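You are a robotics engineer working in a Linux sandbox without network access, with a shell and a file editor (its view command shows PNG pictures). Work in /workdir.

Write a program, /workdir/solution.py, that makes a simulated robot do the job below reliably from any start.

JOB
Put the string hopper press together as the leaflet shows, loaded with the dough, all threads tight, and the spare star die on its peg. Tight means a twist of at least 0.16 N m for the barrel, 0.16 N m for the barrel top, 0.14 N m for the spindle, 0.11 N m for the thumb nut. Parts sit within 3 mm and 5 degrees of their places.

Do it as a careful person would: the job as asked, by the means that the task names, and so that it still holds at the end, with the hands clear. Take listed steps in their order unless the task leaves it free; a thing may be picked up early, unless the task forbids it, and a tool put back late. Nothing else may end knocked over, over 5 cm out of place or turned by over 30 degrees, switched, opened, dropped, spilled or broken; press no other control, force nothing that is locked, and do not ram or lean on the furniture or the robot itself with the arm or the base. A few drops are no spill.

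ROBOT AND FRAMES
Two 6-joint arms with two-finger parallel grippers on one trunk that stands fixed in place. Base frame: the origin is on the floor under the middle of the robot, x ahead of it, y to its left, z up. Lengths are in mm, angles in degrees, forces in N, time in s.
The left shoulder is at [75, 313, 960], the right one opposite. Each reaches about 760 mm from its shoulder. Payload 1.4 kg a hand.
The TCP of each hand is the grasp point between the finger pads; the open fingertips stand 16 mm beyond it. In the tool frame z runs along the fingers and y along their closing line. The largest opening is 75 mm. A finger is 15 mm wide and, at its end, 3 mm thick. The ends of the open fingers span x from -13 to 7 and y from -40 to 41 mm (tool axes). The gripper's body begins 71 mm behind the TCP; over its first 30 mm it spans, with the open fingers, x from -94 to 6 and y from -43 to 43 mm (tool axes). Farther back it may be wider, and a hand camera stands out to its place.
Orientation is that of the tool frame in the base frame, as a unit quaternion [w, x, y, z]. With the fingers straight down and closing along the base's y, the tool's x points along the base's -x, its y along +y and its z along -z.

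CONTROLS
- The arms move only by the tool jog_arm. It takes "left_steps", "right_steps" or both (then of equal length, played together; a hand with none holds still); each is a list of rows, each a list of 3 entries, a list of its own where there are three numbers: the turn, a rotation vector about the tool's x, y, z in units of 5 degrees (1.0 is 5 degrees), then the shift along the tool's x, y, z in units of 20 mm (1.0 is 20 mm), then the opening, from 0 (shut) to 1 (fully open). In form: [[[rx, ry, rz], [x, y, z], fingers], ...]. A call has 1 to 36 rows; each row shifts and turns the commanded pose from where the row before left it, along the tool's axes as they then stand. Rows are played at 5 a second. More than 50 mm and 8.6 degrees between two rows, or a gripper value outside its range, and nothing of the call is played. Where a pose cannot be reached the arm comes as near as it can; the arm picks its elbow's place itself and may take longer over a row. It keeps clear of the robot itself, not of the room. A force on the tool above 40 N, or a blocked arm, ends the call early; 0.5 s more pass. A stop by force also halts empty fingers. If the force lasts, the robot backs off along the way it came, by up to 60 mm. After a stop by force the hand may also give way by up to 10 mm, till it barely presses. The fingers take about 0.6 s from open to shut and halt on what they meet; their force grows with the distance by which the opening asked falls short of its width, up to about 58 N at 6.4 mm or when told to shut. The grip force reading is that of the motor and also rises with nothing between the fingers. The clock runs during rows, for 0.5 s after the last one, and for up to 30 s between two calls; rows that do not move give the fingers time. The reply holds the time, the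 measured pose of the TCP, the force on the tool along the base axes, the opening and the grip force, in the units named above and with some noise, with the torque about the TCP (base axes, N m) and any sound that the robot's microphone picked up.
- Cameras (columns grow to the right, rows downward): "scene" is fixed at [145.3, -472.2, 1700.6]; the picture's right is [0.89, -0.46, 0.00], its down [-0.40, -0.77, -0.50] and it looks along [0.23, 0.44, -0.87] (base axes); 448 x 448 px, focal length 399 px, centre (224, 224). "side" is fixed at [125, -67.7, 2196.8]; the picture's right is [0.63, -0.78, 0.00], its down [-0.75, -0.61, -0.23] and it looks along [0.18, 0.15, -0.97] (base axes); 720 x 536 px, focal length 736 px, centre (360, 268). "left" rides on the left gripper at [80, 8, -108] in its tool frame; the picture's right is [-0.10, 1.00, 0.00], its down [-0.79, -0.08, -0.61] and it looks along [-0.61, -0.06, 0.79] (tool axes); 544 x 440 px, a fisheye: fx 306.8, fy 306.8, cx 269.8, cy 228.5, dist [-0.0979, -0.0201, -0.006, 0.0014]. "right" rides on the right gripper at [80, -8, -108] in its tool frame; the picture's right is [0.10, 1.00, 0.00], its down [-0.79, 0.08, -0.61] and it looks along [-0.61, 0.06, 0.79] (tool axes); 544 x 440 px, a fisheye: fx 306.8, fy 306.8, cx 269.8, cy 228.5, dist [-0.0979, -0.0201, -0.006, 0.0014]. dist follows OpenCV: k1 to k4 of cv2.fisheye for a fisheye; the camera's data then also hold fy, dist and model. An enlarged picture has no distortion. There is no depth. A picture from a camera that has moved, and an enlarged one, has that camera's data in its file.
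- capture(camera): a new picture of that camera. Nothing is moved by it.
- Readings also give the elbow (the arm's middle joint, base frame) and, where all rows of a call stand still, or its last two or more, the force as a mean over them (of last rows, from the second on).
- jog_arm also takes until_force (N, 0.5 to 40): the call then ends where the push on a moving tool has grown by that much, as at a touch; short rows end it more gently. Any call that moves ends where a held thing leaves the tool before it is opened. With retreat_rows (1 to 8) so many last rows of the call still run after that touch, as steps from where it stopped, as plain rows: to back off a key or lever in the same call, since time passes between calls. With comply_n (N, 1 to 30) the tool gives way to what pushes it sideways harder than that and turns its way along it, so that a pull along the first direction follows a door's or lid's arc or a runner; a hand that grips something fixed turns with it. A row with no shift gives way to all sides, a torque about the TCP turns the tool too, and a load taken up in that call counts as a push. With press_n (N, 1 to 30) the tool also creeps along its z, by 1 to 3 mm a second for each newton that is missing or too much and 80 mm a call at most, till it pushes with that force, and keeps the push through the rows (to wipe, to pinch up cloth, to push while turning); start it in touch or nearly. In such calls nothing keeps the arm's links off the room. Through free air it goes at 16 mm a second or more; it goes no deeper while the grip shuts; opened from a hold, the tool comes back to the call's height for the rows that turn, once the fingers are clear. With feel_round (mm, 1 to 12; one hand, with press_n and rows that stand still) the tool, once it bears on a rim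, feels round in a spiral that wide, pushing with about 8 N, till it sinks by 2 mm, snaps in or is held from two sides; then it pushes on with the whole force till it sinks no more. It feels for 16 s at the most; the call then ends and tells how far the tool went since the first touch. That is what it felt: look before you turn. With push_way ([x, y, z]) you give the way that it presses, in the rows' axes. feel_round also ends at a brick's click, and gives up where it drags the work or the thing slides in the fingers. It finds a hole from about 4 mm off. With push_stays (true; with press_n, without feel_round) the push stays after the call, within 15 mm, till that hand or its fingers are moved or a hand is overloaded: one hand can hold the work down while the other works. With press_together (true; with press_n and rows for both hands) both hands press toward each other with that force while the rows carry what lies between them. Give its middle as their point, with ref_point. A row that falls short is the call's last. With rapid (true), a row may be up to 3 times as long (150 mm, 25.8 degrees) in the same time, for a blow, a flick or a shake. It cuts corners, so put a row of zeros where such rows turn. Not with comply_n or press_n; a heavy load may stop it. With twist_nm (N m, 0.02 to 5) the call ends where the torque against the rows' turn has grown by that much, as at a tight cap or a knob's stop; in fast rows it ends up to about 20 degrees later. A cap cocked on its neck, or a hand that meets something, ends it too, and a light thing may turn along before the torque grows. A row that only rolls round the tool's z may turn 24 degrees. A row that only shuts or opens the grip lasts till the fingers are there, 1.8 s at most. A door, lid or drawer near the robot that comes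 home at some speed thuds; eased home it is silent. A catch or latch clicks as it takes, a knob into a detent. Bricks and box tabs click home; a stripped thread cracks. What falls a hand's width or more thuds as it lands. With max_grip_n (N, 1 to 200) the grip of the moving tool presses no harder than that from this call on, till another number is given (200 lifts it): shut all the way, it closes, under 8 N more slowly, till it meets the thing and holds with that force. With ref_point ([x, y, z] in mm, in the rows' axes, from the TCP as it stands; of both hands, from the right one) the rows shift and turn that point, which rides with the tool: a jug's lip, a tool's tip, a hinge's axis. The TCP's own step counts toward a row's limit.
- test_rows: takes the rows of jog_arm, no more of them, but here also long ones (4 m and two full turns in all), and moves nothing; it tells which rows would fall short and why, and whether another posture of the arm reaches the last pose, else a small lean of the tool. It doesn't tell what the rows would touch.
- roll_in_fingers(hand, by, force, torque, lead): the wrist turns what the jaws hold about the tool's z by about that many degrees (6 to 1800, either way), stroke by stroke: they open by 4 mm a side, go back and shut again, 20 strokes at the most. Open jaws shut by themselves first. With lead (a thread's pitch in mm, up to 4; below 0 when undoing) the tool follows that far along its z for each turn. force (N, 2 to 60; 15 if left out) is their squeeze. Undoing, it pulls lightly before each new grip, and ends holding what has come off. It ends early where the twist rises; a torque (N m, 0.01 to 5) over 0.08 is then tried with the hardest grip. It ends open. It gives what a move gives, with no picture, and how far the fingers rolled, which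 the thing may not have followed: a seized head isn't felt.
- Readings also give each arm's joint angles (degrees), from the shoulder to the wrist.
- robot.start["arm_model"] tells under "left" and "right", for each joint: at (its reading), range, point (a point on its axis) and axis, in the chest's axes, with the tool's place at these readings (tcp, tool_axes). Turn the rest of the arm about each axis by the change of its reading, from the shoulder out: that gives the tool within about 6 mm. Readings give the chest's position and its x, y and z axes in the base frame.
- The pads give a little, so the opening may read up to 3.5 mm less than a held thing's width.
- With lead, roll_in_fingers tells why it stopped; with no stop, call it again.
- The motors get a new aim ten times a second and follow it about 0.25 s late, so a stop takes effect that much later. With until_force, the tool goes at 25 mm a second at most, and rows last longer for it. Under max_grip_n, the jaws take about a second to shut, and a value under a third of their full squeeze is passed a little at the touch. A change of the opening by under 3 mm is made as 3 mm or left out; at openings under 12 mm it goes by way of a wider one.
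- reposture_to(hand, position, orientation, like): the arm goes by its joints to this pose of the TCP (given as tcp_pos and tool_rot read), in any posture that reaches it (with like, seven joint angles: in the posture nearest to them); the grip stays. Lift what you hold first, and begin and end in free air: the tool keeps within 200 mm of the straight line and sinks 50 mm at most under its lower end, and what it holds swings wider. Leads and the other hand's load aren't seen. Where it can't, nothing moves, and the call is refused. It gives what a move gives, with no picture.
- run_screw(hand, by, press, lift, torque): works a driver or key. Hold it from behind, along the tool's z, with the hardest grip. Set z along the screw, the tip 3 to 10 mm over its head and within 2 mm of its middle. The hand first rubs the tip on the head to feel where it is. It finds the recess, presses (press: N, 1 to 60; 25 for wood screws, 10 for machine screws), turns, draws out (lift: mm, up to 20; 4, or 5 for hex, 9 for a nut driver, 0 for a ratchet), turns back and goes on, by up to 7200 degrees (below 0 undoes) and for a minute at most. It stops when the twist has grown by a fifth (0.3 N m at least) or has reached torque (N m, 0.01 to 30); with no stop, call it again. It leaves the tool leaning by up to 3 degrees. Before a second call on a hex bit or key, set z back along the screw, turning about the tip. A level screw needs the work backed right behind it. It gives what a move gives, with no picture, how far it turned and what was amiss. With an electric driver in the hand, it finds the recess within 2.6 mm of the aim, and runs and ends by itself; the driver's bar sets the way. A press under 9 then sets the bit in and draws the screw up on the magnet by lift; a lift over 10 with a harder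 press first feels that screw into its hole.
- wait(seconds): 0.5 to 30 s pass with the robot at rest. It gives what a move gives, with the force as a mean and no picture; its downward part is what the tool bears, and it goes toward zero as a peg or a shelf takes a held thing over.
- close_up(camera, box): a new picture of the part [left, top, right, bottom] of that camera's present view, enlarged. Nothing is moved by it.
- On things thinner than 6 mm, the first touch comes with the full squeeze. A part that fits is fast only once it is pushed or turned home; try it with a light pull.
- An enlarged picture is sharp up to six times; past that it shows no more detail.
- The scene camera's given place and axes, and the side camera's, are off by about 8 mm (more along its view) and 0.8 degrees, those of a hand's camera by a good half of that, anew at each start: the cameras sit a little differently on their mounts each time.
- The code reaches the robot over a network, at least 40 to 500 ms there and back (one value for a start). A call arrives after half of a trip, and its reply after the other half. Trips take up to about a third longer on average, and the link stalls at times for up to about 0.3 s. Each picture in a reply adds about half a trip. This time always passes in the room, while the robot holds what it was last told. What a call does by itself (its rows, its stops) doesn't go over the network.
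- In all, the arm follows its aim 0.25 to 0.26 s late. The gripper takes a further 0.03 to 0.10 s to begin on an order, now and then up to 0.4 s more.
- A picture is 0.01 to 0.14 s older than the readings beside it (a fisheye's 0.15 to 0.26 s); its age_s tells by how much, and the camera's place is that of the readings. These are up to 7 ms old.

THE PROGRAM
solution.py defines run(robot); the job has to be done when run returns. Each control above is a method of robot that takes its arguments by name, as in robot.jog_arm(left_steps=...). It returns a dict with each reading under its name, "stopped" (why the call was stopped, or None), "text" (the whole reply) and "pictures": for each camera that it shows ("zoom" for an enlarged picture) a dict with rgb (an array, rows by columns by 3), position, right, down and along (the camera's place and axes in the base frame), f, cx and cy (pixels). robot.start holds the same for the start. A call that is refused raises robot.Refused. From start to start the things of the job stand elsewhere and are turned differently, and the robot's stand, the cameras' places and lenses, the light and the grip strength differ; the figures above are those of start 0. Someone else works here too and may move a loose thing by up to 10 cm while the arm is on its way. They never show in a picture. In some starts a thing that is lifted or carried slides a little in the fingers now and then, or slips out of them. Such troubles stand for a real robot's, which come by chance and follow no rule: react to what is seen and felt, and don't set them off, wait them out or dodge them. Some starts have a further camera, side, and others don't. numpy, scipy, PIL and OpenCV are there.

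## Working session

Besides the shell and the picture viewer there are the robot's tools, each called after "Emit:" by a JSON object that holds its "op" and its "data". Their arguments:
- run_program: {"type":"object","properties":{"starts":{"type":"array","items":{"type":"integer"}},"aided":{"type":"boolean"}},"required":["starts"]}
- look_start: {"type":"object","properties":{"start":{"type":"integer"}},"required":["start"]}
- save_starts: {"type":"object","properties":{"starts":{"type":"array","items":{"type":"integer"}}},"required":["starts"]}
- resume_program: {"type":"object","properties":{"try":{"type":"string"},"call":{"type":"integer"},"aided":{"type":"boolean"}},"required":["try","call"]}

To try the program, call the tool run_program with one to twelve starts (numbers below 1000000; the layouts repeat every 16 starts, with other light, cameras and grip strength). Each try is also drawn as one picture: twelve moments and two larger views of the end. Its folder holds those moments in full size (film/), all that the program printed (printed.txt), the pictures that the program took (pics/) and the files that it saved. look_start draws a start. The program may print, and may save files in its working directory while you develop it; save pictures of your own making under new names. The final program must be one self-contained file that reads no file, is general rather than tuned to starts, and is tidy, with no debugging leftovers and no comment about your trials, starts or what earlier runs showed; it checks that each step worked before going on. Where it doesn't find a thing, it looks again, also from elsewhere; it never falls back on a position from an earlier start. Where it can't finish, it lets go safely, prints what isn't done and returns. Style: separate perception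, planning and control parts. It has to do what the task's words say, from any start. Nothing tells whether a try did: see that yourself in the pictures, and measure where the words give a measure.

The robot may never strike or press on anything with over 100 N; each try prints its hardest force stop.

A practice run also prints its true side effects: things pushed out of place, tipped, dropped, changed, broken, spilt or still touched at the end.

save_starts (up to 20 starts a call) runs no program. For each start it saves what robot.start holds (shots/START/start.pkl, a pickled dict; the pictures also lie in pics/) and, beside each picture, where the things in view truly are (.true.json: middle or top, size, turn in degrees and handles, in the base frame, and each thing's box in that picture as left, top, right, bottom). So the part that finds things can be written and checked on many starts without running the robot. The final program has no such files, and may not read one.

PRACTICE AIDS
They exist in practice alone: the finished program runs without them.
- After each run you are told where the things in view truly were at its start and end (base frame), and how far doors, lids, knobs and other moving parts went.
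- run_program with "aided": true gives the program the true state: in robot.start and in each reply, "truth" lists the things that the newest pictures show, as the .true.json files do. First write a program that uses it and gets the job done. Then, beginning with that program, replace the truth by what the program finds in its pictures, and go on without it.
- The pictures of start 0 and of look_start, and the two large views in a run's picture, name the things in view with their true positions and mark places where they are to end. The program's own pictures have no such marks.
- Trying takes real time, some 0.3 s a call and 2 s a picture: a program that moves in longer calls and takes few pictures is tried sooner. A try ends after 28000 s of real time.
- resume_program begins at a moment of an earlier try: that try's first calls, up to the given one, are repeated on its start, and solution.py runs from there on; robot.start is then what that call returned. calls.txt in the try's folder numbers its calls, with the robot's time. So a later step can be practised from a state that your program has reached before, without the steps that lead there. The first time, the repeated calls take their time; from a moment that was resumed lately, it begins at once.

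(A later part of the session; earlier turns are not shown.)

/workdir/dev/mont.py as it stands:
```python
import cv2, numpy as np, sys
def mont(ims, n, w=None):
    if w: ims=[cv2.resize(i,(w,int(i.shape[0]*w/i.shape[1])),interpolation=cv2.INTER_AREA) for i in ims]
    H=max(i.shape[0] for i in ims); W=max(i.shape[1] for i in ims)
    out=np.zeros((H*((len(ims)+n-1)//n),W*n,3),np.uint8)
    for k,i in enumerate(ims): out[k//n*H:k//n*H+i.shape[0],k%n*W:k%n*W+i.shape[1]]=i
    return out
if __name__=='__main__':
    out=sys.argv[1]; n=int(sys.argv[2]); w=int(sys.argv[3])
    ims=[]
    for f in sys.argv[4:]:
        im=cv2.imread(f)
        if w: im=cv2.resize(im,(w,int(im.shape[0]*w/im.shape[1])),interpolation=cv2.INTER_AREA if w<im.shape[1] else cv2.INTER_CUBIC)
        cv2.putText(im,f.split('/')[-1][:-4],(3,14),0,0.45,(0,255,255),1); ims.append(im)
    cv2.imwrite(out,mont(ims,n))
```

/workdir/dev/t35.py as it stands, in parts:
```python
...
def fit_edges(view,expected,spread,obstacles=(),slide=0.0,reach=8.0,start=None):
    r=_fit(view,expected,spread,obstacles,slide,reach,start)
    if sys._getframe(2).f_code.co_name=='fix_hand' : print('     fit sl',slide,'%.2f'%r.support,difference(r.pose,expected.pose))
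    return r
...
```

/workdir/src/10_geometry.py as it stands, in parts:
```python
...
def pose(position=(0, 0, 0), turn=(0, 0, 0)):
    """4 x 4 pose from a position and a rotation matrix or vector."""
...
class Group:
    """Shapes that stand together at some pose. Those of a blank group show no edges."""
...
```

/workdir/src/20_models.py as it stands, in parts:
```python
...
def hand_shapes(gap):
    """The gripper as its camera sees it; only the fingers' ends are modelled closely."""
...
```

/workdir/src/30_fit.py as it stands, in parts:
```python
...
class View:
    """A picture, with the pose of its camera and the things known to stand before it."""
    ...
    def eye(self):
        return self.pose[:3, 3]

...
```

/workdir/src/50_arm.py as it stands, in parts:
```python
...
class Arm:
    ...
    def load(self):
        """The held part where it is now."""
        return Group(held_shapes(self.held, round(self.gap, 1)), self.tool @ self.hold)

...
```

View /tmp/m.jpg

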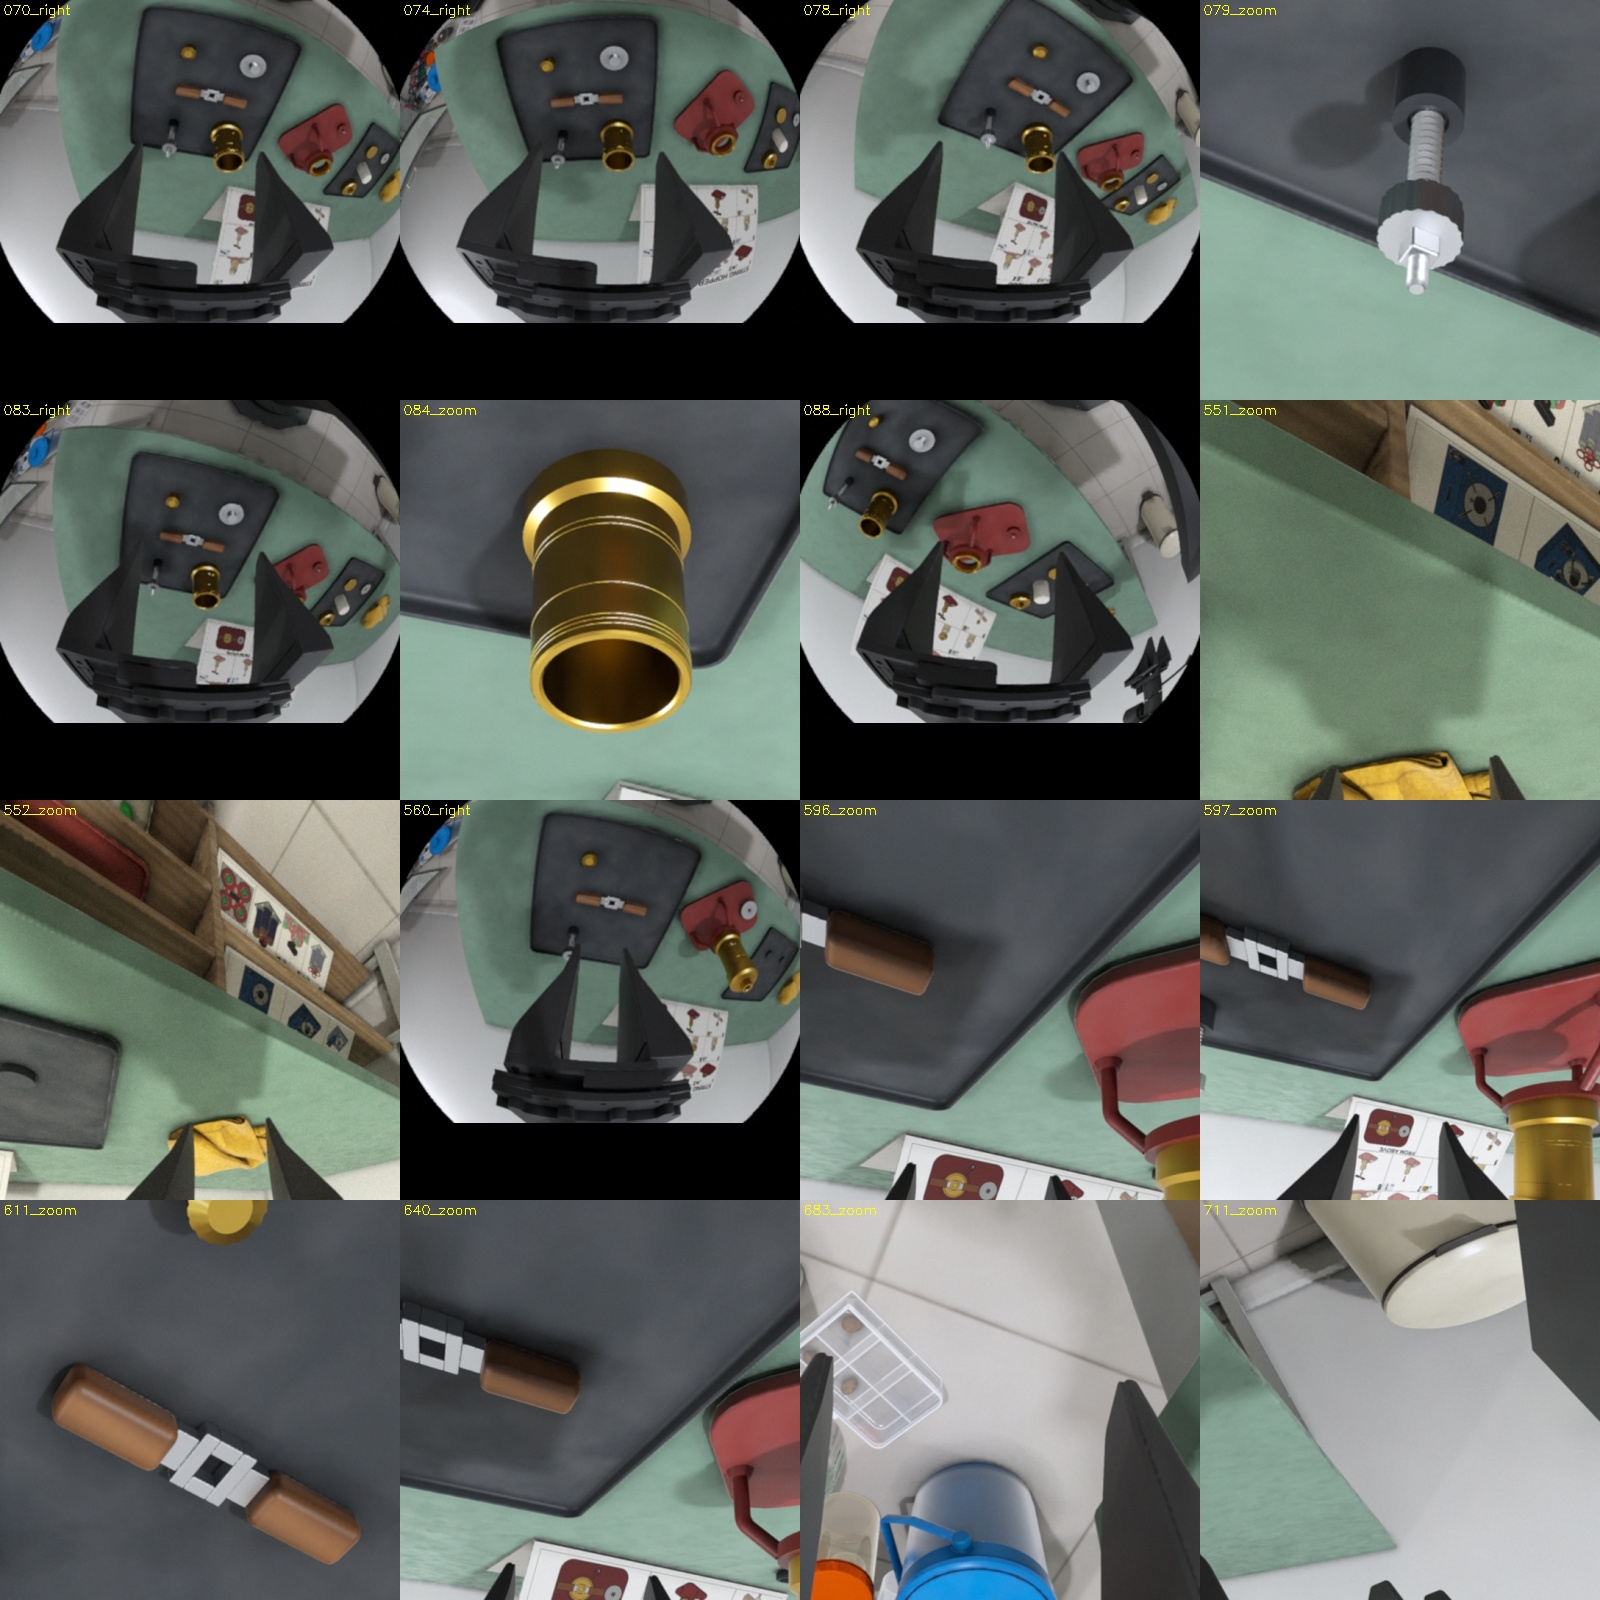

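```bash
cd /workdir; cat src/30_fit.py; sed -n 1,175p src/20_models.py
```

```text
# ======================================================================
# Perception: pictures, and fitting models to their edges
# ======================================================================

PIXEL_MIDDLE = 0.5
FIELD_ANGLE = 1.25      # radians off a camera's axis up to which its lens model is trusted
EDGE_CONTRAST = 12.0
FAINTEST_EDGE = 0.2
EDGE_NOISE = 1.2        # pixels


def camera_pose(picture):
    axes = np.array([picture["right"], picture["down"], picture["along"]], float).T
    return pose(picture["position"], Rotation.from_matrix(axes).as_matrix())


def pick_pixels(image, pixels):
    """The image's channels at pixels of any array shape, interpolated."""
    flat = np.asarray(pixels, np.float32).reshape(-1, 2)
    padded = np.resize(flat, (len(flat) // 512 + 1, 512, 2))
    values = cv2.remap(image, padded, None, cv2.INTER_LINEAR, borderMode=cv2.BORDER_REPLICATE)
    values = values.reshape(len(padded) * 512, -1)
    return values[:len(flat)].reshape(*pixels.shape[:-1], values.shape[1])


def ramp(values, low, high):
    return np.clip((values - low) / (high - low), 0, 1)


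class View:
    """A picture, with the pose of its camera and the things known to stand before it."""

    def __init__(self, picture, frame=None):
        self.rgb = picture["rgb"]
        self.height, self.width = self.rgb.shape[:2]
        self.f = float(picture["f"])
        self.centre = np.array([picture["cx"], picture["cy"]], float) - PIXEL_MIDDLE
        self.dist = np.array(picture["dist"], float) if "dist" in picture else None
        self.pose = camera_pose(picture) if frame is None else frame
        self.screens = []
        self.smoothed, self.classes = {}, {}

    @property
    def eye(self):
        return self.pose[:3, 3]

    def bend(self, angle):
        k1, k2, k3, k4 = self.dist
        square = angle * angle
        return angle * (1 + square * (k1 + square * (k2 + square * (k3 + square * k4))))

    def project(self, points):
        """Pixels of points in the base frame; far outside the picture for those not in sight."""
        local = apply(inverse(self.pose), np.atleast_2d(points))
        radial = np.maximum(np.hypot(local[:, 0], local[:, 1]), 1e-9)
        angle = np.arctan2(radial, local[:, 2])
        limited = np.minimum(angle, FIELD_ANGLE)
        spread = np.tan(limited) if self.dist is None else self.bend(limited)
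        spread = np.where(angle > FIELD_ANGLE, 20.0, spread)
        return self.centre + local[:, :2] * (self.f * spread / radial)[:, None]

    def rays(self, pixels):
        flat = (np.atleast_2d(pixels) - self.centre) / self.f
        if self.dist is not None:
            radial = np.maximum(np.linalg.norm(flat, axis=1), 1e-9)
            angles = np.linspace(0, FIELD_ANGLE, 200)
            flat = flat * (np.tan(np.interp(radial, self.bend(angles), angles)) / radial)[:, None]
        return unit(np.c_[flat, np.ones(len(flat))]) @ self.pose[:3, :3].T

    def on_level(self, pixels, z):
        """Where the sight lines through these pixels meet the height z."""
        rays = self.rays(pixels)
        return self.eye + rays * ((z - self.eye[2]) / np.minimum(rays[:, 2], -1e-6))[:, None]

    def inside(self, pixels, margin=2):
        return ((pixels >= margin) & (pixels <= (self.width - 1 - margin,
                                                 self.height - 1 - margin))).all(-1)

    def shows(self, points):
        return self.inside(self.project(points)) & ~Group(self.screens).hides(points, self.eye)

    def scale(self, point):
        """Pixels for a millimetre at this point."""
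        return self.f / norm(point - self.eye)

    def sample(self, pixels, blur=0.8):
        """Colours at these pixels, with the dark tones stretched."""
        if blur not in self.smoothed:
            tones = 100 * np.log(self.rgb.astype(np.float32) + 60)
            self.smoothed[blur] = cv2.GaussianBlur(tones, (0, 0), blur)
        return pick_pixels(self.smoothed[blur], pixels)

    def colour(self, *names):
        """How much each pixel belongs to one of these colour classes, from 0 to 1."""
        if not self.classes:
            rgb = cv2.GaussianBlur(self.rgb.astype(np.float32), (0, 0), 0.8) + 4
            hue, saturation, value = cv2.split(cv2.cvtColor(rgb, cv2.COLOR_RGB2HSV))
            hue = wrap(hue)
            green = ramp(rgb[..., 1] / np.maximum(rgb[..., 0], rgb[..., 2]), 1.04, 1.10)
            self.classes = {
                "green": green * ramp(value, 35, 55),
                "red": ramp(abs(hue - 3), 15, 9) * ramp(saturation, 0.32, 0.45),
                "wood": ramp(abs(hue - 22), 15, 10) * ramp(saturation, 0.3, 0.4),
                "brass": ramp(abs(hue - 43), 22, 15) * ramp(saturation, 0.36, 0.5),
                "pale": ramp(saturation, 0.34, 0.24) * ramp(value, 100, 135) * (1 - green)}
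        return np.max([self.classes[name] for name in names], 0).astype(np.float32)

    def stencil(self, *names):
        """The same view, with these colour classes white and all else black."""
        view = copy(self)
        view.rgb, view.smoothed = np.dstack([200 * self.colour(*names)] * 3), {}
        return view

    @cached_property
    def blind(self):
        """The pixels in which the hand or what it holds is in the way."""
        size = (self.width // 6, self.height // 6)
        pixels = (np.stack(np.meshgrid(*map(np.arange, size)), -1).reshape(-1, 2) + 0.5) * 6
        hidden = Group(self.screens).hides(self.eye + 400 * self.rays(pixels), self.eye)
        mask = cv2.dilate(hidden.reshape(size[::-1]).astype(np.float32), np.ones((2, 2)))
        return cv2.resize(mask, (self.width, self.height))

    def silhouette(self, body):
        mask = np.zeros((self.height, self.width), np.uint8)
        for hull in body.hulls():
            corners = np.round(16 * self.project(hull)).astype(np.int32)
            cv2.fillConvexPoly(mask, cv2.convexHull(corners), 1, cv2.LINE_8, 4)
        return mask


class Outline:
    """The edges of one body that one view should show."""

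    def __init__(self, view, body, obstacles=(), spacing=5.0):
        self.view, self.body = view, body
        step = max(spacing / view.scale(body.position), 0.5)
        points, tangents = body.edges(view.eye, step)
        seen = view.inside(view.project(points), 4)
        seen[seen] = ~Group([body, *obstacles]).hides(points[seen], view.eye)
        self.points = apply(inverse(body.pose), points[seen])
        self.tangents = tangents[seen] @ body.pose[:3, :3]

    def __len__(self):
        return len(self.points)

    def place(self):
        """The edge points in the base frame, their pixels, and the edges' normals there."""
        points = apply(self.body.pose, self.points)
        pixels = self.view.project(points)
        ahead = self.view.project(points + 0.1 * self.tangents @ self.body.pose[:3, :3].T)
        along = unit(ahead - pixels)
        return points, pixels, np.c_[-along[:, 1], along[:, 0]]

    def contrast(self, pixels, normals, blur):
        """How strongly the picture changes across the edges at these pixels, from 0 to 1."""
        along = normals[..., ::-1] * (1, -1) * 1.5 * blur
        change = sum(self.view.sample(pixels + 0.7 * blur * normals + k * along, blur)
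                     - self.view.sample(pixels - 0.7 * blur * normals + k * along, blur)
                     for k in (-1, 1))
        strength = np.linalg.norm(change, axis=-1) / 2
        return strength / (strength + EDGE_CONTRAST) * self.view.inside(pixels)

    def offsets(self, reach):
        """For each point, the way along its normal to the likeliest edge, and its worth."""
        _, pixels, normals = self.place()
        blur = 0.8 if reach < 5 else 1.4 if reach < 10 else 2.4
        count = np.ceil(reach / blur * 1.6)
        steps = np.arange(-count, count + 1) * blur / 1.6
        strength = self.contrast(pixels[:, None] + steps[:, None] * normals[:, None],
                                 normals[:, None], blur)
        before, middle, after = strength[:, :-2], strength[:, 1:-1], strength[:, 2:]
        peak = (middle >= before) & (middle > after) & (middle > FAINTEST_EDGE)
        way = steps[1:-1] + (blur / 3.2) * (before - after) / np.minimum(
            before - 2 * middle + after, -1e-6)
        merit = np.where(peak, middle * np.exp(-2.0 * (steps[1:-1] / reach) ** 2), 0)
        rows, best = np.arange(len(pixels)), merit.argmax(1)
        return way[rows, best] * peak[rows, best], (middle * peak)[rows, best]

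    def support(self, reach=2.0):
        """The share of the edge points that have an edge of the picture close by."""
        if len(self) < 8:
            return 0.0
        way, worth = self.offsets(max(reach, 2.0) + 1)
        return float(np.mean((worth > 0) & (np.abs(way) < reach)))

    def best_shift(self, reach):
        """The shift in the picture, up to reach pixels, that suits the edges best."""
        _, pixels, normals = self.place()
        every = slice(None, None, max(1, len(pixels) // 150))
        shift = np.zeros(2)
        while reach > 2:
            blur = 0.8 if reach < 12 else 1.4 if reach < 24 else 2.4 if reach < 100 else 4.0
            count = np.ceil(reach / blur / 1.5)
            line = np.arange(-count, count + 1) * blur * 1.5
            grid = shift + np.stack(np.meshgrid(line, line), -1).reshape(-1, 2)
            scores = self.contrast(pixels[every] + grid[:, None], normals[None, every], blur)
            shift = grid[scores.mean(1).argmax()]
            reach = 0 if blur == 0.8 else 2.5 * blur
        return shift


@dataclass
class Fit:
    """Where a body was seen, how surely, and the share of its edges that bear it out."""

    pose: np.ndarray
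    covariance: np.ndarray
    support: float


def fit_edges(view, expected, spread, obstacles=(), slide=0.0, reach=8.0, start=None):
    """Moves a body from its expected pose, or from start, till it lies on the picture's edges.

    spread is the expected pose's covariance, or its six standard deviations. The body is first
    slid across the picture by up to slide mm; then edges are sought up to reach pixels away.
    """
    covariance = np.asarray(spread, float)
    covariance = covariance if covariance.ndim == 2 else np.diag(covariance ** 2)
    prior = np.linalg.inv(covariance)
    body = Group(expected.shapes, expected.pose if start is None else start)
    obstacles = [*view.screens, *obstacles]
    outline = Outline(view, body, obstacles)
    if slide and len(outline) >= 8:
        middle = outline.place()[0].mean(0)
        shift = outline.best_shift(min(slide * view.scale(middle), 160))
        ray = view.rays(view.project(middle) + shift)[0]
        body.pose = shifted(body.pose, view.eye + ray * norm(middle - view.eye) - middle)
    reaches = [r for r in (20, 14, 10, 7, 5, 3, 2, 2) if r <= reach]
    for stage, radius in enumerate(reaches):
        if stage == len(reaches) - 2 or (stage == 0 and slide) or radius == 10:
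            outline = Outline(view, body, obstacles)
        if len(outline) < 8:
            return Fit(expected.pose, covariance, 0.0)
        _, pixels, normals = outline.place()
        way, worth = outline.offsets(radius)
        found = pixels + way[:, None] * normals
        for _ in range(3):
            points = apply(body.pose, outline.points)
            pixels = view.project(points)
            gradient = np.stack([((view.project(points + 0.05 * axis) - pixels) * normals).sum(1)
                                 for axis in np.eye(3)], 1) / 0.05
            rates = np.c_[gradient, np.radians(np.cross(points - body.position, gradient))]
            miss = ((found - pixels) * normals).sum(1)
            weight = worth / (1 + (3 * miss / radius) ** 2) ** 2 / max(EDGE_NOISE, radius / 2) ** 2
            matrix = prior + rates.T @ (rates * weight[:, None])
            vector = prior @ difference(expected.pose, body.pose) + rates.T @ (miss * weight)
            body.pose = nudged(body.pose, np.linalg.solve(matrix, vector))
    return Fit(body.pose, np.linalg.inv(matrix), outline.support())


def fit_in_depth(view, expected, spread, obstacles, slide, enough):
    """Like fit_edges, but from nearer and farther starts too, till the support is enough."""
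    sight, best = unit(expected.position - view.eye), None
    for share in (0, -0.5, 0.5, -1, 1):
        start = shifted(expected.pose, share * slide * sight)
        seen = fit_edges(view, expected, spread, obstacles, slide, 20, start)
        best = seen if best is None or seen.support > best.support else best
        if best.support > enough:
            break
    return best


# ======================================================================
# The kit and the robot. Each part has its own frame, with z up from its underside.
# ======================================================================

FULL_GAP = 75.0
PLATE = (-25.0, 183.6, 135.6, 30.0)     # middle along x, length, width, corner radius
PEG_X = -89.1                           # the stand's frame lies on the axis of its ring
RING_WIDTH, RING_TOP = 54.0, 82.0
TRAY_FLOOR = 4.0
SQUARE_MOUTH = 241.5                    # the handle's height when it meets the spindle's square


@dataclass
class Grip:
    """How the fingers hold a part."""

    width: float                # the part's width there,
    height: float               # the height of the fingertips on it,
    leeway: float = 2.0         # and how far that may be off
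    squeeze: float = 40.0
    bite: float = 9.0           # how much less than the width the fingers are asked for
    floor: float = 0.0          # the height of what lies under the fingertips

    @property
    def opening(self):
        return min(self.width + 22, FULL_GAP)

    def height_at(self, tilt):
        """The fingertips' height with the hand tilted, so that their low corners stay clear."""
        return max(self.height, self.floor + 1 + 6 * np.sin(np.radians(tilt)))


@dataclass(eq=False)
class Kind:
    """What is known of a part beforehand."""

    name: str
    shapes: list
    colours: tuple              # the colour classes that it shows
    height: float
    radius: float
    grip: Grip                  # for carrying it
    twirl: Grip = None          # for turning it down its thread
    waist: Grip = None          # for taking it when it has fallen over
    leans: tuple = ()           # the angles at which it may come to rest after a fall
    tilt: float = 10.0          # the tilt of the hand that suits it best
    weight: float = 0.0
    period: float = 0.0         # the turn after which it looks the same; 0 if it is round
    rest: float = TRAY_FLOOR    # the height over the table at which it waits
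    holder: tuple = ()          # shapes that stay behind when it is taken
    patch: tuple = ()           # the shapes that show its colour, if not all do
    pierced: bool = None        # whether the middle of its top is a hole, if that tells it apart
    seat: tuple = (0, 0, 0)     # its place in the stand's frame
    mouth: float = 0.0          # the height of its underside when it first meets the press,
    play: float = 0.8           # how far aside it may be there,
    release: float = 0.0        # and the height at which it is let go or its thread begins
    rocking: float = 3.5        # how far it may lean in its seat
    pitch: float = 0.0
    tight: float = 0.0          # the twist in N m that it needs


def stand_shapes():
    x, length, width, corner = PLATE
    levels = ((2.0, 1.4), (3.4, 0.0), (10.3, 0.0), (11.7, 1.4))
    plate = [c for z, cut in levels
             for c in slab(x, 0, z, length - 2 * cut, width - 2 * cut, corner - cut)]
    shapes = [
        Block(plate, crease=60),
        Turned([(20.4, 61), (36.03, 61), (36.03, 70), (27.02, 70), (27.02, 81.15), (26.4, 82),
                (24.8, 82), (24.1, 81.3), (24.1, 79), (20.4, 79), (20.4, 70)], plain=(5, 7)),
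        Turned([(0, 11.7), (13, 11.7), (13, 19.8), (2.7, 19.8), (2.7, 27.8), (1.45, 29.9),
                (0, 29.9)], pose((PEG_X, 0, 0)))]
    for out in map(heading, (0, 120, 240)):
        shapes += [rod(out * 55.85 + UP * 18, out * 54.4 + UP * 38, 4.2),
                   rod(out * 52.6 + UP * 46, out * 38.7 + UP * 60, 4.2),
                   Turned([(0, 11.7), (7.9, 11.7), (5.95, 16.7), (0, 16.7)], pose(out * 56.1))]
    return shapes


def handle_shapes():
    shapes = [box((-11, 11), (-10.8, 10.8), (0, 7.7))]
    shapes += [Lines(slab(0, 0, z, 9.9, 9.9, 0)) for z in (0, 7.7)]
    rounding = [(3.9 * (1 - np.sin(a)), 3.9 * (1 - np.cos(a))) for a in np.radians((0, 30, 60, 90))]
    for side in (-1, 1):
        wood = [c for rise, cut in rounding for z in (rise, 15 - rise)
                for c in slab(41 * side, 0, z, 42 - 2 * cut, 17.8 - 2 * cut, 3.9 - cut, 3)]
        shapes += [Block(wood, crease=89), box((11 * side, 20 * side), (-7, 7), (1.2, 6.7))]
    return shapes


STAND = Kind(
    "stand", stand_shapes(), ("red", "brass"), RING_TOP, 130, Grip(RING_WIDTH, 76.5, squeeze=50),
    period=360, rest=0)
STAR_DIE = Kind(
    "star die", [disc(23.5, 0, 3)], ("pale",), 3, 23.5, Grip(47, -2.5, 1.5, 20, floor=-10),
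    leans=(22,), weight=0.3, rest=14, pierced=True, seat=(PEG_X, 0, 19.8), mouth=29.9, release=21)
BRASS_DIE = Kind(
    "brass die", [disc(23.5, 0.45, 2.55)], ("brass",), 3, 23.5, Grip(47, -1.3, 1, 20, floor=-10),
    leans=(22,), tilt=0, weight=0.3, rest=14, seat=(0, 0, 79), mouth=82, release=82, rocking=1.8)
BARREL = Kind(
    "barrel",
    [Turned([(27.5, 0), (30.55, 0), (30.55, 15.1), (26.5, 18.4), (26.5, 80.8), (25.2, 82),
             (22.45, 82), (22.45, 12), (27.5, 12)], plain=(5,))],
    ("brass",), 82, 31, Grip(53.2, 52, 4), Grip(53.2, 52, 4), waist=Grip(53.2, 46), leans=(93.5,),
    weight=3.3, seat=(0, 0, 70), mouth=82, release=76, pitch=2, tight=0.16)
DOUGH = Kind(
    "dough",
    [Turned([(0, 0), (18.7, 0), (20.7, 2), (20.7, 51), (18.7, 54), (0, 54)], plain=(1, 3))],
    ("pale",), 54, 20.7, Grip(41.4, 41, 3.5, squeeze=1.8, bite=41.4),
    waist=Grip(41.4, 27, squeeze=1.8, bite=41.4), leans=(90,),
    weight=0.8, pierced=False, seat=(0, 0, 82), mouth=152, release=125)
PISTON = Kind(
    "piston",
    [Turned([(0, 0), (20.1, 0), (21.5, 1.4), (21.5, 8), (8, 8), (8, 24), (0, 24)], plain=(1,))],
    ("pale",), 24, 21.5, Grip(16, 13, 2.5, 30, floor=8), waist=Grip(43, 4.7), leans=(130,),
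    weight=0.5, pierced=False, seat=(0, 0, 136), mouth=152, release=138)
TOP = Kind(
    "barrel top",
    [Turned([(27, 0), (30, 0), (30, 20), (26, 24), (11, 24), (11, 36), (6.5, 36), (5.3, 34.8),
             (5.3, 10), (27, 10)], plain=(7, 8, 9))],
    ("brass",), 36, 30, Grip(22, 27, 1.5, 45, floor=24.5), Grip(60, 7, 2.5),
    waist=Grip(60, 10), leans=(90, 141, 180),
    weight=1.8, seat=(0, 0, 142), mouth=152, release=148, pitch=2, tight=0.16)
SPINDLE = Kind(
    "spindle",
    [Turned([(0, 0), (3.7, 0), (4.95, 1.3), (4.95, 60), (11.95, 60), (11.95, 72), (2.92, 72),
             (2.92, 89), (2, 90.3), (0, 90.3)], plain=(1, 3, 6, 7)),
     Block([*slab(0, 0, 72, 8.56, 8.56, 0.6, 1), *slab(0, 0, 78.9, 8.56, 8.56, 0.6, 1),
            *slab(0, 0, 79.5, 7.36, 7.36, 0)], crease=30)],
    ("pale",), 90, 12, Grip(24, 60), Grip(24, 60, squeeze=55), waist=Grip(24, 66), leans=(83,),
    weight=0.8, period=90, holder=(Turned([(6.2, 0), (11, 0), (11, 22), (6.2, 22)]),),
    patch=(Turned([(0, 60), (12, 60), (12, 72), (4, 72), (3, 90), (0, 90)]),),
    seat=(0, 0, 162), mouth=178, play=1.4, release=174, pitch=3, tight=0.14)
HANDLE = Kind(
    "cross handle", handle_shapes(), ("wood", "pale"), 15, 63, Grip(21.6, 2, 1.2),
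    waist=Grip(21.6, 2.5, 1.5, bite=21.6), leans=(180,),
    weight=0.6, period=180, seat=(0, 0, 234), mouth=252.3, release=235.5)
NUT = Kind(
    "thumb nut", [Turned([(0, 0), (11, 0), (11, 20), (6, 24), (0, 24)])],
    ("brass",), 24, 11, Grip(22, 14, 1.5, 45), Grip(22, 13, 1.5, 60),
    waist=Grip(22, 10), leans=(90,),
    weight=0.5, seat=(0, 0, 242), mouth=252.3, release=248, pitch=1, tight=0.11)
PARTS = (STAR_DIE, BRASS_DIE, BARREL, DOUGH, PISTON, TOP, SPINDLE, HANDLE, NUT)


def has_fallen(frame):
    return frame[2, 2] < 0.7


def footing(kind, frame):
    """The point under a part's middle at the height of its lowest corner."""
    corners = np.vstack(Group(kind.shapes, frame).hulls())
    return np.r_[(corners.min(0) + corners.max(0))[:2] / 2, corners[:, 2].min()]


@cache
def held_shapes(kind, gap):
    """A part's shapes between fingers that close along its y. The dough gives in the grip."""
    if kind is not DOUGH:
        return kind.shapes
    squash = np.clip(gap / kind.grip.width, 0.7, 1)
    ring = np.array([heading(angle) for angle in np.arange(0, 360, 7.5)]) * (1, squash, 0)
    corners = np.vstack([ring * r + UP * z for r, z in kind.shapes[0].profile if r])
    return [Block(corners, crease=30)]


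FINGERTIP = np.array([0.6, 0.0, 16.0])      # the middle between the fingers' ends, in tool axes
FINGER_FRONT = 6.55
# Cuts through a finger: z, back edge inside and outside, thickness in front and at the back.
FINGER_CUTS = ((16.0, -5.3, -5.3, 2.96, 2.96), (-10.65, -28.1, -28.1, 7.14, 7.04),
               (-32.0, -42.7, -48.7, 15.6, 14.65), (-50.0, -96.0, -96.0, 23.0, 18.0),
               (-60.0, -96.0, -96.0, 23.0, 18.0))
# Balls (x, y, z, radius) round the gripper's body, its camera and the wrist.
```

```bash
cd /workdir; cd runs/071_start118/pics; ls *.png | tr '\n' ' '; sed -n 300,400p ../calls.txt | awk '{printf "%s:%s:%s ", $1,$2,substr($4,1,4)}'
```

```text
000_left.png 000_right.png 000_scene.png 000_side.png 006_zoom.png 007_left.png 008_zoom.png 012_zoom.png 016_zoom.png 020_zoom.png 024_zoom.png 028_left.png 032_left.png 039_zoom.png 040_right.png 041_zoom.png 045_zoom.png 049_zoom.png 053_zoom.png 055_zoom.png 059_zoom.png 062_right.png 066_right.png 073_zoom.png 092_zoom.png 096_zoom.png 100_zoom.png 107_zoom.png 114_zoom.png 117_zoom.png 121_zoom.png 125_zoom.png 127_zoom.png 133_zoom.png 137_zoom.png 140_zoom.png 143_zoom.png 147_zoom.png 150_zoom.png 153_zoom.png 159_zoom.png 163_zoom.png 169_zoom.png 182_zoom.png 193_zoom.png 200_zoom.png 205_zoom.png 207_zoom.png 210_zoom.png 212_zoom.png 224_zoom.png 226_zoom.png 234_zoom.png 236_zoom.png 249_zoom.png 251_zoom.png 265_zoom.png 289_zoom.png 338_zoom.png 342_zoom.png 350_zoom.png 355_zoom.png 359_zoom.png 364_zoom.png 367_zoom.png 371_zoom.png 374_zoom.png 378_zoom.png 384_zoom.png 394_zoom.png 397_zoom.png 399_zoom.png 403_zoom.png 406_zoom.png 413_zoom.png 418_zoom.png 424_zoom.png 426_zoom.png 434_zoom.png 455_zoom.png 490_zoom.png 497_zoom.png 503_zoom.png 508_zoom.png 516_zoom.png 519_zoom.png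 521_zoom.png 524_zoom.png 527_zoom.png 536_zoom.png 556_zoom.png 579_zoom.png 614_zoom.png 615_zoom.png 621_zoom.png 627_zoom.png 632_zoom.png 637_zoom.png 641_zoom.png 643_zoom.png 652_zoom.png 654_zoom.png 662_zoom.png 664_zoom.png 673_zoom.png 677_zoom.png 679_zoom.png 682_zoom.png 686_zoom.png 690_zoom.png 694_zoom.png 699_zoom.png 707_zoom.png 711_zoom.png 713_zoom.png 722_zoom.png 742_zoom.png 770_zoom.png 794_zoom.png 816_zoom.png 840_zoom.png 300:494.8:clos 301:496.2:jog_ 302:497.0:repo 303:499.1:jog_ 304:500.1:jog_ 305:501.2:jog_ 306:502.0:repo 307:502.1:clos 308:505.7:jog_ 309:508.1:jog_ 310:509.5:jog_ 311:515.1:jog_ 312:515.2:clos 313:518.1:jog_ 314:519.2:jog_ 315:520.0:jog_ 316:520.1:clos 317:522.7:jog_ 318:523.7:jog_ 319:524.7:jog_ 320:525.6:jog_ 321:525.7:clos 322:530.9:jog_ 323:531.0:clos 324:534.9:jog_ 325:536.4:jog_ 326:538.4:jog_ 327:538.5:clos 328:543.1:jog_ 329:547.5:jog_ 330:547.6:clos 331:548.9:jog_ 332:549.8:repo 333:551.8:jog_ 334:551.9:clos 335:554.1:jog_ 336:556.0:jog_ 337:556.9:jog_ 338:563.0:jog_ 339:563.2:clos 340:565.2:jog_ 341:566.3:jog_ 342:567.3:jog_ 343:568.4:jog_ 344:569.5:jog_ 345:570.5:jog_ 346:571.5:jog_ 347:572.6:jog_ 348:573.4:jog_ 349:573.6:clos 350:574.9:jog_ 351:575.8:jog_ 352:575.9:clos 353:579.6:jog_ 354:579.8:clos 355:582.1:jog_ 356:583.5:jog_ 357:585.6:jog_ 358:585.7:clos 359:587.0:repo 360:592.0:jog_ 361:592.1:clos 362:593.4:jog_ 363:594.2:repo 364:596.3:jog_ 365:597.3:jog_ 366:598.2:repo 367:598.3:clos 368:600.6:jog_ 369:602.5:jog_ 370:603.3:jog_ 371:609.3:jog_ 372:609.4:clos 373:611.5:jog_ 374:612.5:jog_ 375:613.3:jog_ 376:614.4:jog_ 377:615.2:jog_ 378:615.4:clos 379:619.0:jog_ 380:619.1:clos 381:628.0:jog_ 382:628.9:jog_ 383:630.3:jog_ 384:632.4:jog_ 385:634.3:repo 386:639.5:jog_ 387:639.7:clos 388:642.3:jog_ 389:643.1:repo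 390:647.0:jog_ 391:649.2:jog_ 392:660.3:jog_ 393:661.7:jog_ 394:662.6:repo 395:669.1:jog_ 396:670.9:jog_ 397:682.0:jog_ 398:683.5:jog_ 399:684.3:repo 400:690.8:jog_ 
```

```bash
cd /workdir; cd runs/071_start118/pics; python3 ../../../dev/mont.py /tmp/m.jpg 4 400 289_zoom.png 338_zoom.png 342_zoom.png 350_zoom.png 355_zoom.png 359_zoom.png 364_zoom.png 367_zoom.png 371_zoom.png 374_zoom.png 378_zoom.png 384_zoom.png 394_zoom.png 397_zoom.png 399_zoom.png 403_zoom.png
```

```text
(no output)
```

View /tmp/m.jpg

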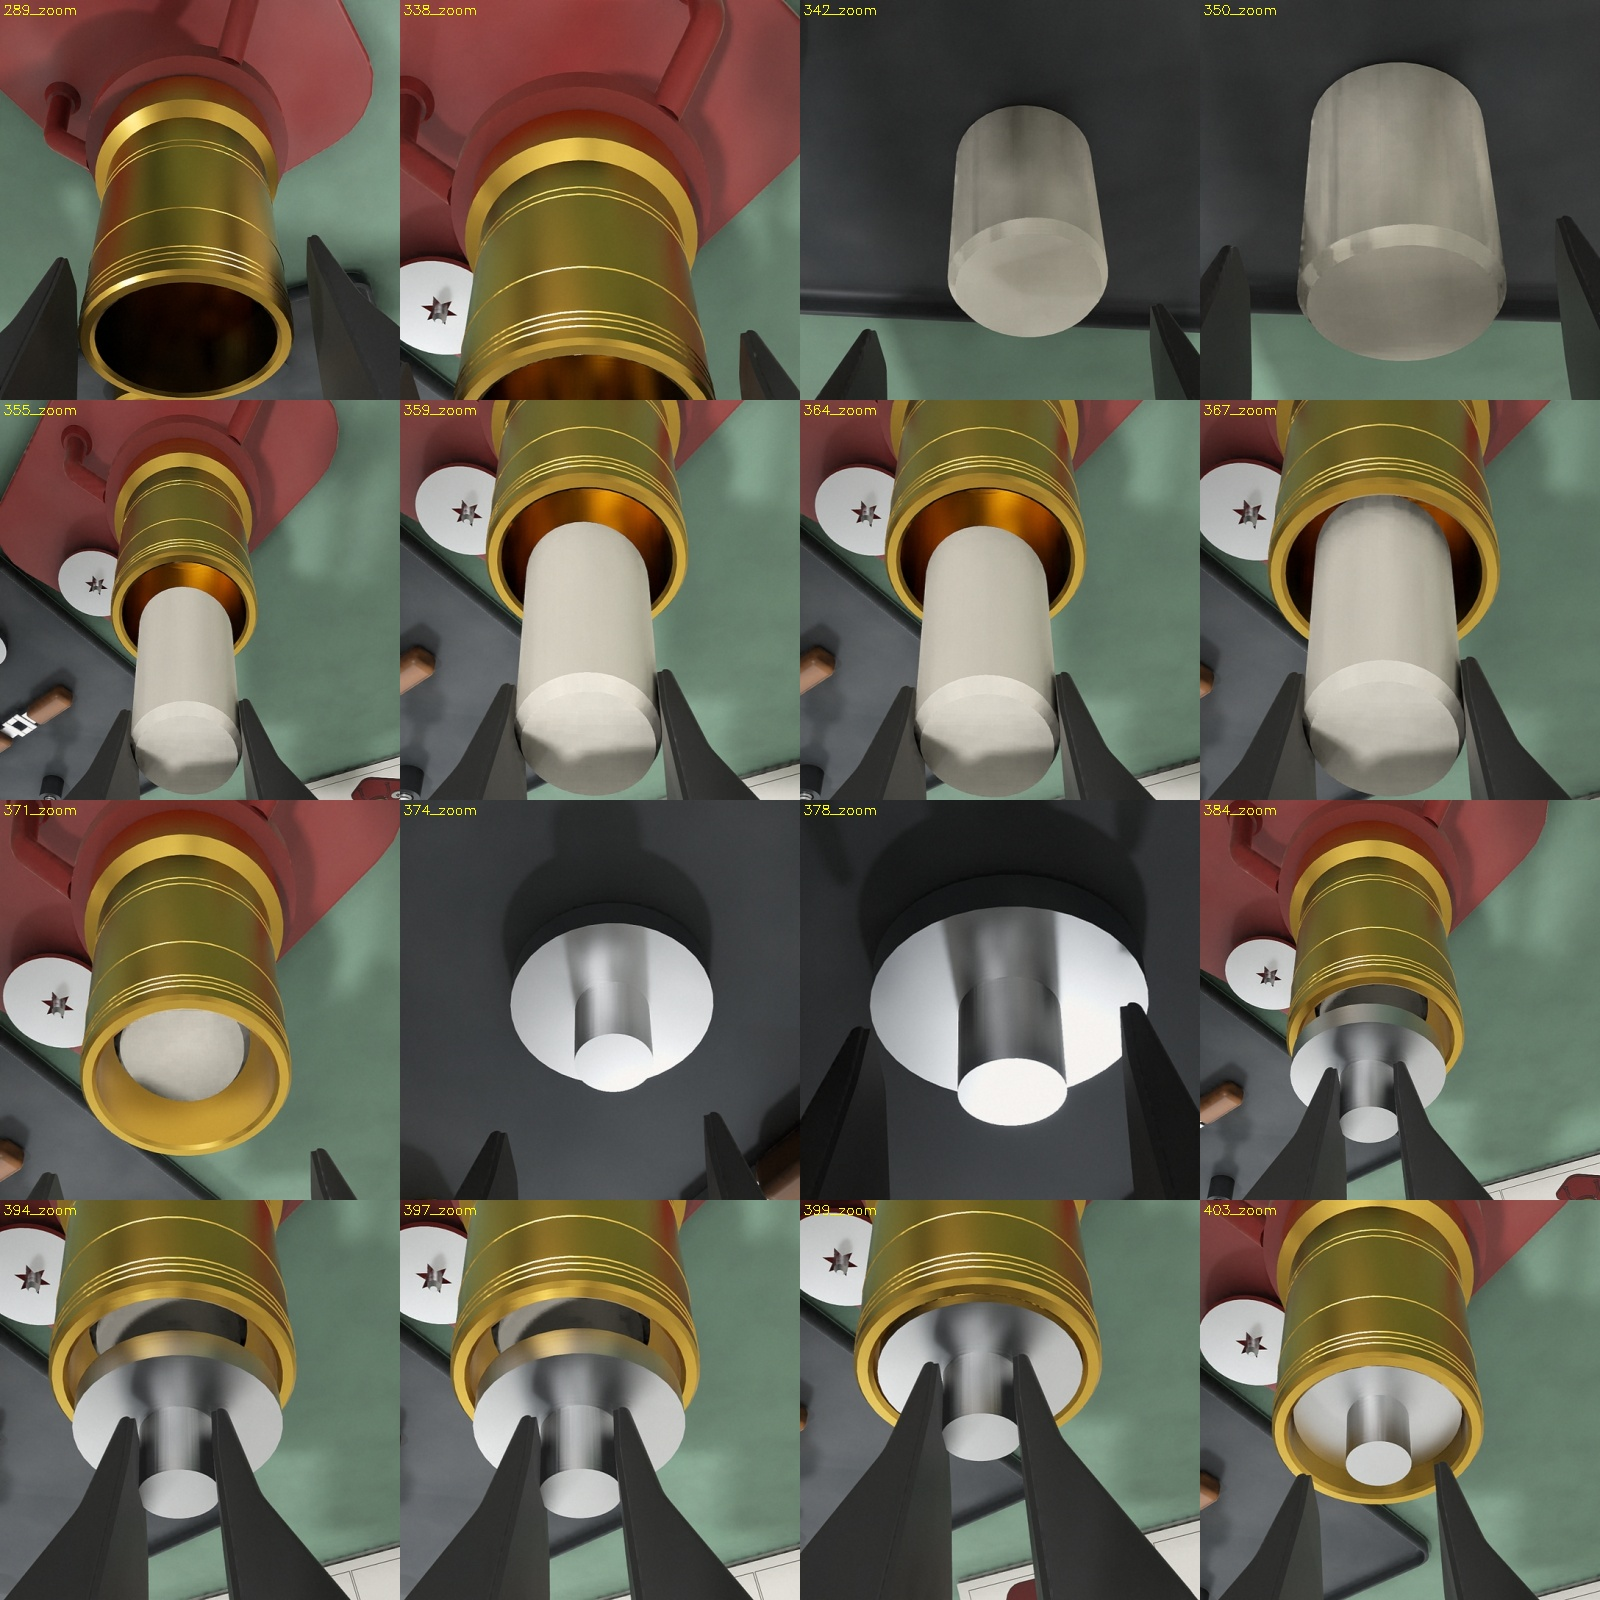

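```bash
cd /workdir; cd runs/071_start118; paste <(grep -E "close_up|capture" calls.txt | awk '{print $1,$2}') <(ls pics/*.png | xargs -n1 basename | tail -n +5) | sed -n 58,78p; cd /workdir; grep -h "set_gap<close" runs/0[67]*/dev.log | grep -E "gap 3[0-9]" | awk '{for(i=1;i<=NF;i++) if($i=="gap") print $(i+1),$(i+2)}' | sort -n | tr '\n' ';'
```

```text
312 515.2	355_zoom.png
316 520.1	359_zoom.png
321 525.7	364_zoom.png
323 531.0	367_zoom.png
327 538.5	371_zoom.png
330 547.6	374_zoom.png
334 551.9	378_zoom.png
339 563.2	384_zoom.png
349 573.6	394_zoom.png
352 575.9	397_zoom.png
354 579.8	399_zoom.png
358 585.7	403_zoom.png
361 592.1	406_zoom.png
367 598.3	413_zoom.png
372 609.4	418_zoom.png
378 615.4	424_zoom.png
380 619.1	426_zoom.png
387 639.7	434_zoom.png
406 712.2	455_zoom.png
440 772.1	490_zoom.png
446 785.0	497_zoom.png
```

```bash
cd /workdir; cp solution.py dev/old/solution_071.py; cat > solution.py <<'E'
def run(robot):
    s=robot.start
    print([ (k,s[k]) for k in s if 'gap' in k or 'grip' in k])
    r=robot.wait(seconds=1)
    print([ (k,r[k]) for k in r if 'gap' in k or 'grip' in k])
E
```

```text
(no output)
```

Emit:
{"op": "resume_program", "data": {"try": "071_start118", "call": 308, "aided": true}}

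```text
start 118: the program ran to its end; ended at 507 s after 1 calls; force stops 0; side effects: press dough broken; press dough is still touched; picture: runs/072_start118/film.png
truly, at the start (base frame, mm): press stand middle [500.0, 110.0, 761.0], turned 93.0 degrees; brass die middle [412.0, 320.0, 735.0], turned -89.0 degrees; star die middle [411.0, 425.0, 735.0], turned -89.0 degrees; dough roll middle [561.0, 414.0, 751.0], turned -116.0 degrees; piston middle [393.0, -106.0, 736.0], turned -88.0 degrees; cross handle middle [469.0, -153.0, 731.0], turned -88.0 degrees; barrel middle [547.0, -101.0, 765.0], turned -88.0 degrees; barrel top middle [514.0, 323.0, 742.0], turned -18.0 degrees; spindle middle [550.0, -206.0, 769.0], turned -88.0 degrees; thumb nut middle [395.0, -211.0, 736.0], turned -88.0 degrees; parts tray middle [477.0, 381.0, 727.0], turned -89.0 degrees; parts tray middle [469.0, -163.0, 733.0], turned -88.0 degrees
truly, at the end (base frame, mm): press stand middle [390.0, 70.0, 761.0], turned 105.0 degrees; brass die middle [384.0, 95.0, 800.0], turned -123.0 degrees; star die middle [406.0, 8.0, 741.0], turned -147.0 degrees; dough roll middle [562.0, 413.0, 751.0], turned -112.0 degrees; piston middle [393.0, -106.0, 736.0], turned -88.0 degrees; cross handle middle [469.0, -153.0, 731.0], turned -88.0 degrees; barrel middle [384.0, 94.0, 831.0], turned -13.0 degrees; barrel top middle [514.0, 323.0, 742.0], turned -18.0 degrees; spindle middle [550.0, -206.0, 769.0], turned -88.0 degrees; thumb nut middle [395.0, -211.0, 736.0], turned -88.0 degrees; parts tray middle [477.0, 381.0, 727.0], turned -89.0 degrees; yellow t-shirt middle [532.0, 700.0, 742.0], its own corners (two of the hem, then the upper outer ends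) [[481.0, 676.0, 723.0], [536.0, 706.0, 722.0], [565.0, 638.0, 721.0], [488.0, 815.0, 721.0]], the middle of its top edge [578.0, 735.0, 722.0], 22% lying open; parts tray middle [469.0, -163.0, 733.0], turned -88.0 degrees
[('left_finger_gap', 33.1), ('left_grip_force', 14.1), ('right_finger_gap', 63.5), ('right_grip_force', 0.1)]
[('left_finger_gap', 29.5), ('left_grip_force', 16.3), ('right_finger_gap', 63.5), ('right_grip_force', 0.0)]
```

```bash
cd /workdir; cat dev/core.py; cat > dev/t40.py <<'E'
from core import *
def gap_of(run,name,side):
    P=f'/workdir/runs/{run}/pics/'
    d=json.load(open(P+name+'.json'));d['rgb']=cv2.imread(P+name+'.png')[...,::-1].copy()
    s=1 if side=='left' else -1
    m=pose((80,8*s,-108),Rotation.from_matrix(np.array([[-.1*s,1,0],[-.79,-.08*s,-.61],[-.61,-.06*s,.79]]).T).as_matrix())
    v=View(d,m);out=[]
    for g in np.arange(24,44,1.):
        f=fit_edges(v,Group(hand_shapes(g),np.eye(4)),(3,3,1,.3,.3,.3),slide=5,reach=10);out.append((round(f.support,2),g))
    return sorted(out)[::-1][:4]
for n in ('355_zoom','359_zoom','364_zoom','367_zoom'): print(n,gap_of('071_start118',n,'left'))
E
python3 dev/t40.py; cat runs/072_start118/calls.txt | tail -8; ls runs/072_start118 runs/072_start118/pics | tail
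```

```text
import glob,os,sys,pickle,json,time
_d=os.path.dirname(os.path.abspath(__file__))
for _f in sorted(glob.glob(_d+'/../src/*.py')): exec(compile(open(_f).read(),_f,'exec'))
np.set_printoptions(precision=2,suppress=True,linewidth=170)
from mont import mont
def overlay(view,bodies,scale=1,flip=True):
    im=cv2.resize(view.rgb[...,::-1],None,fx=scale,fy=scale,interpolation=cv2.INTER_CUBIC)
    for b in bodies:
        o=Outline(view,b,[x for x in [*view.screens,*bodies] if x is not b])
        if len(o)<1: continue
        _,px,n=o.place();way,w=o.offsets(3)
        for p,a,b in zip(px,way,w):
            cv2.circle(im,tuple(np.round(((p+0.5)*scale-0.5)*16).astype(int)),int(16*0.9),(255,255,0) if b>0 and abs(a)<1.5 else (255,0,255),-1,cv2.LINE_AA,4)
    return im[::-1,::-1].copy() if flip else im
def tool_of(r,h):
    q=r[h+'_tool_rot'];return pose(r[h+'_tcp_pos'],Rotation.from_quat([*q[1:],q[0]]).as_matrix())
TRUE={'stand':'press stand','dough':'dough roll'}
355_zoom [(0.91, np.float64(32.0)), (0.88, np.float64(33.0)), (0.75, np.float64(31.0)), (0.64, np.float64(26.0))]
359_zoom [(0.88, np.float64(31.0)), (0.87, np.float64(32.0)), (0.78, np.float64(33.0)), (0.62, np.float64(25.0))]
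364_zoom [(0.87, np.float64(32.0)), (0.78, np.float64(33.0)), (0.75, np.float64(31.0)), (0.62, np.float64(24.0))]
367_zoom [(0.86, np.float64(31.0)), (0.84, np.float64(32.0)), (0.62, np.float64(25.0)), (0.61, np.float64(24.0))]
302 497.0 s reposture_to
303 499.1 s jog_arm
304 500.1 s jog_arm
305 501.2 s jog_arm
306 502.0 s reposture_to
307 502.1 s close_up
308 505.7 s jog_arm
309 507.3 s wait
runs/072_start118:
calls.txt
film
film.png
printed.txt
solution.pyls: cannot access 'runs/072_start118/pics': No such file or directory
```

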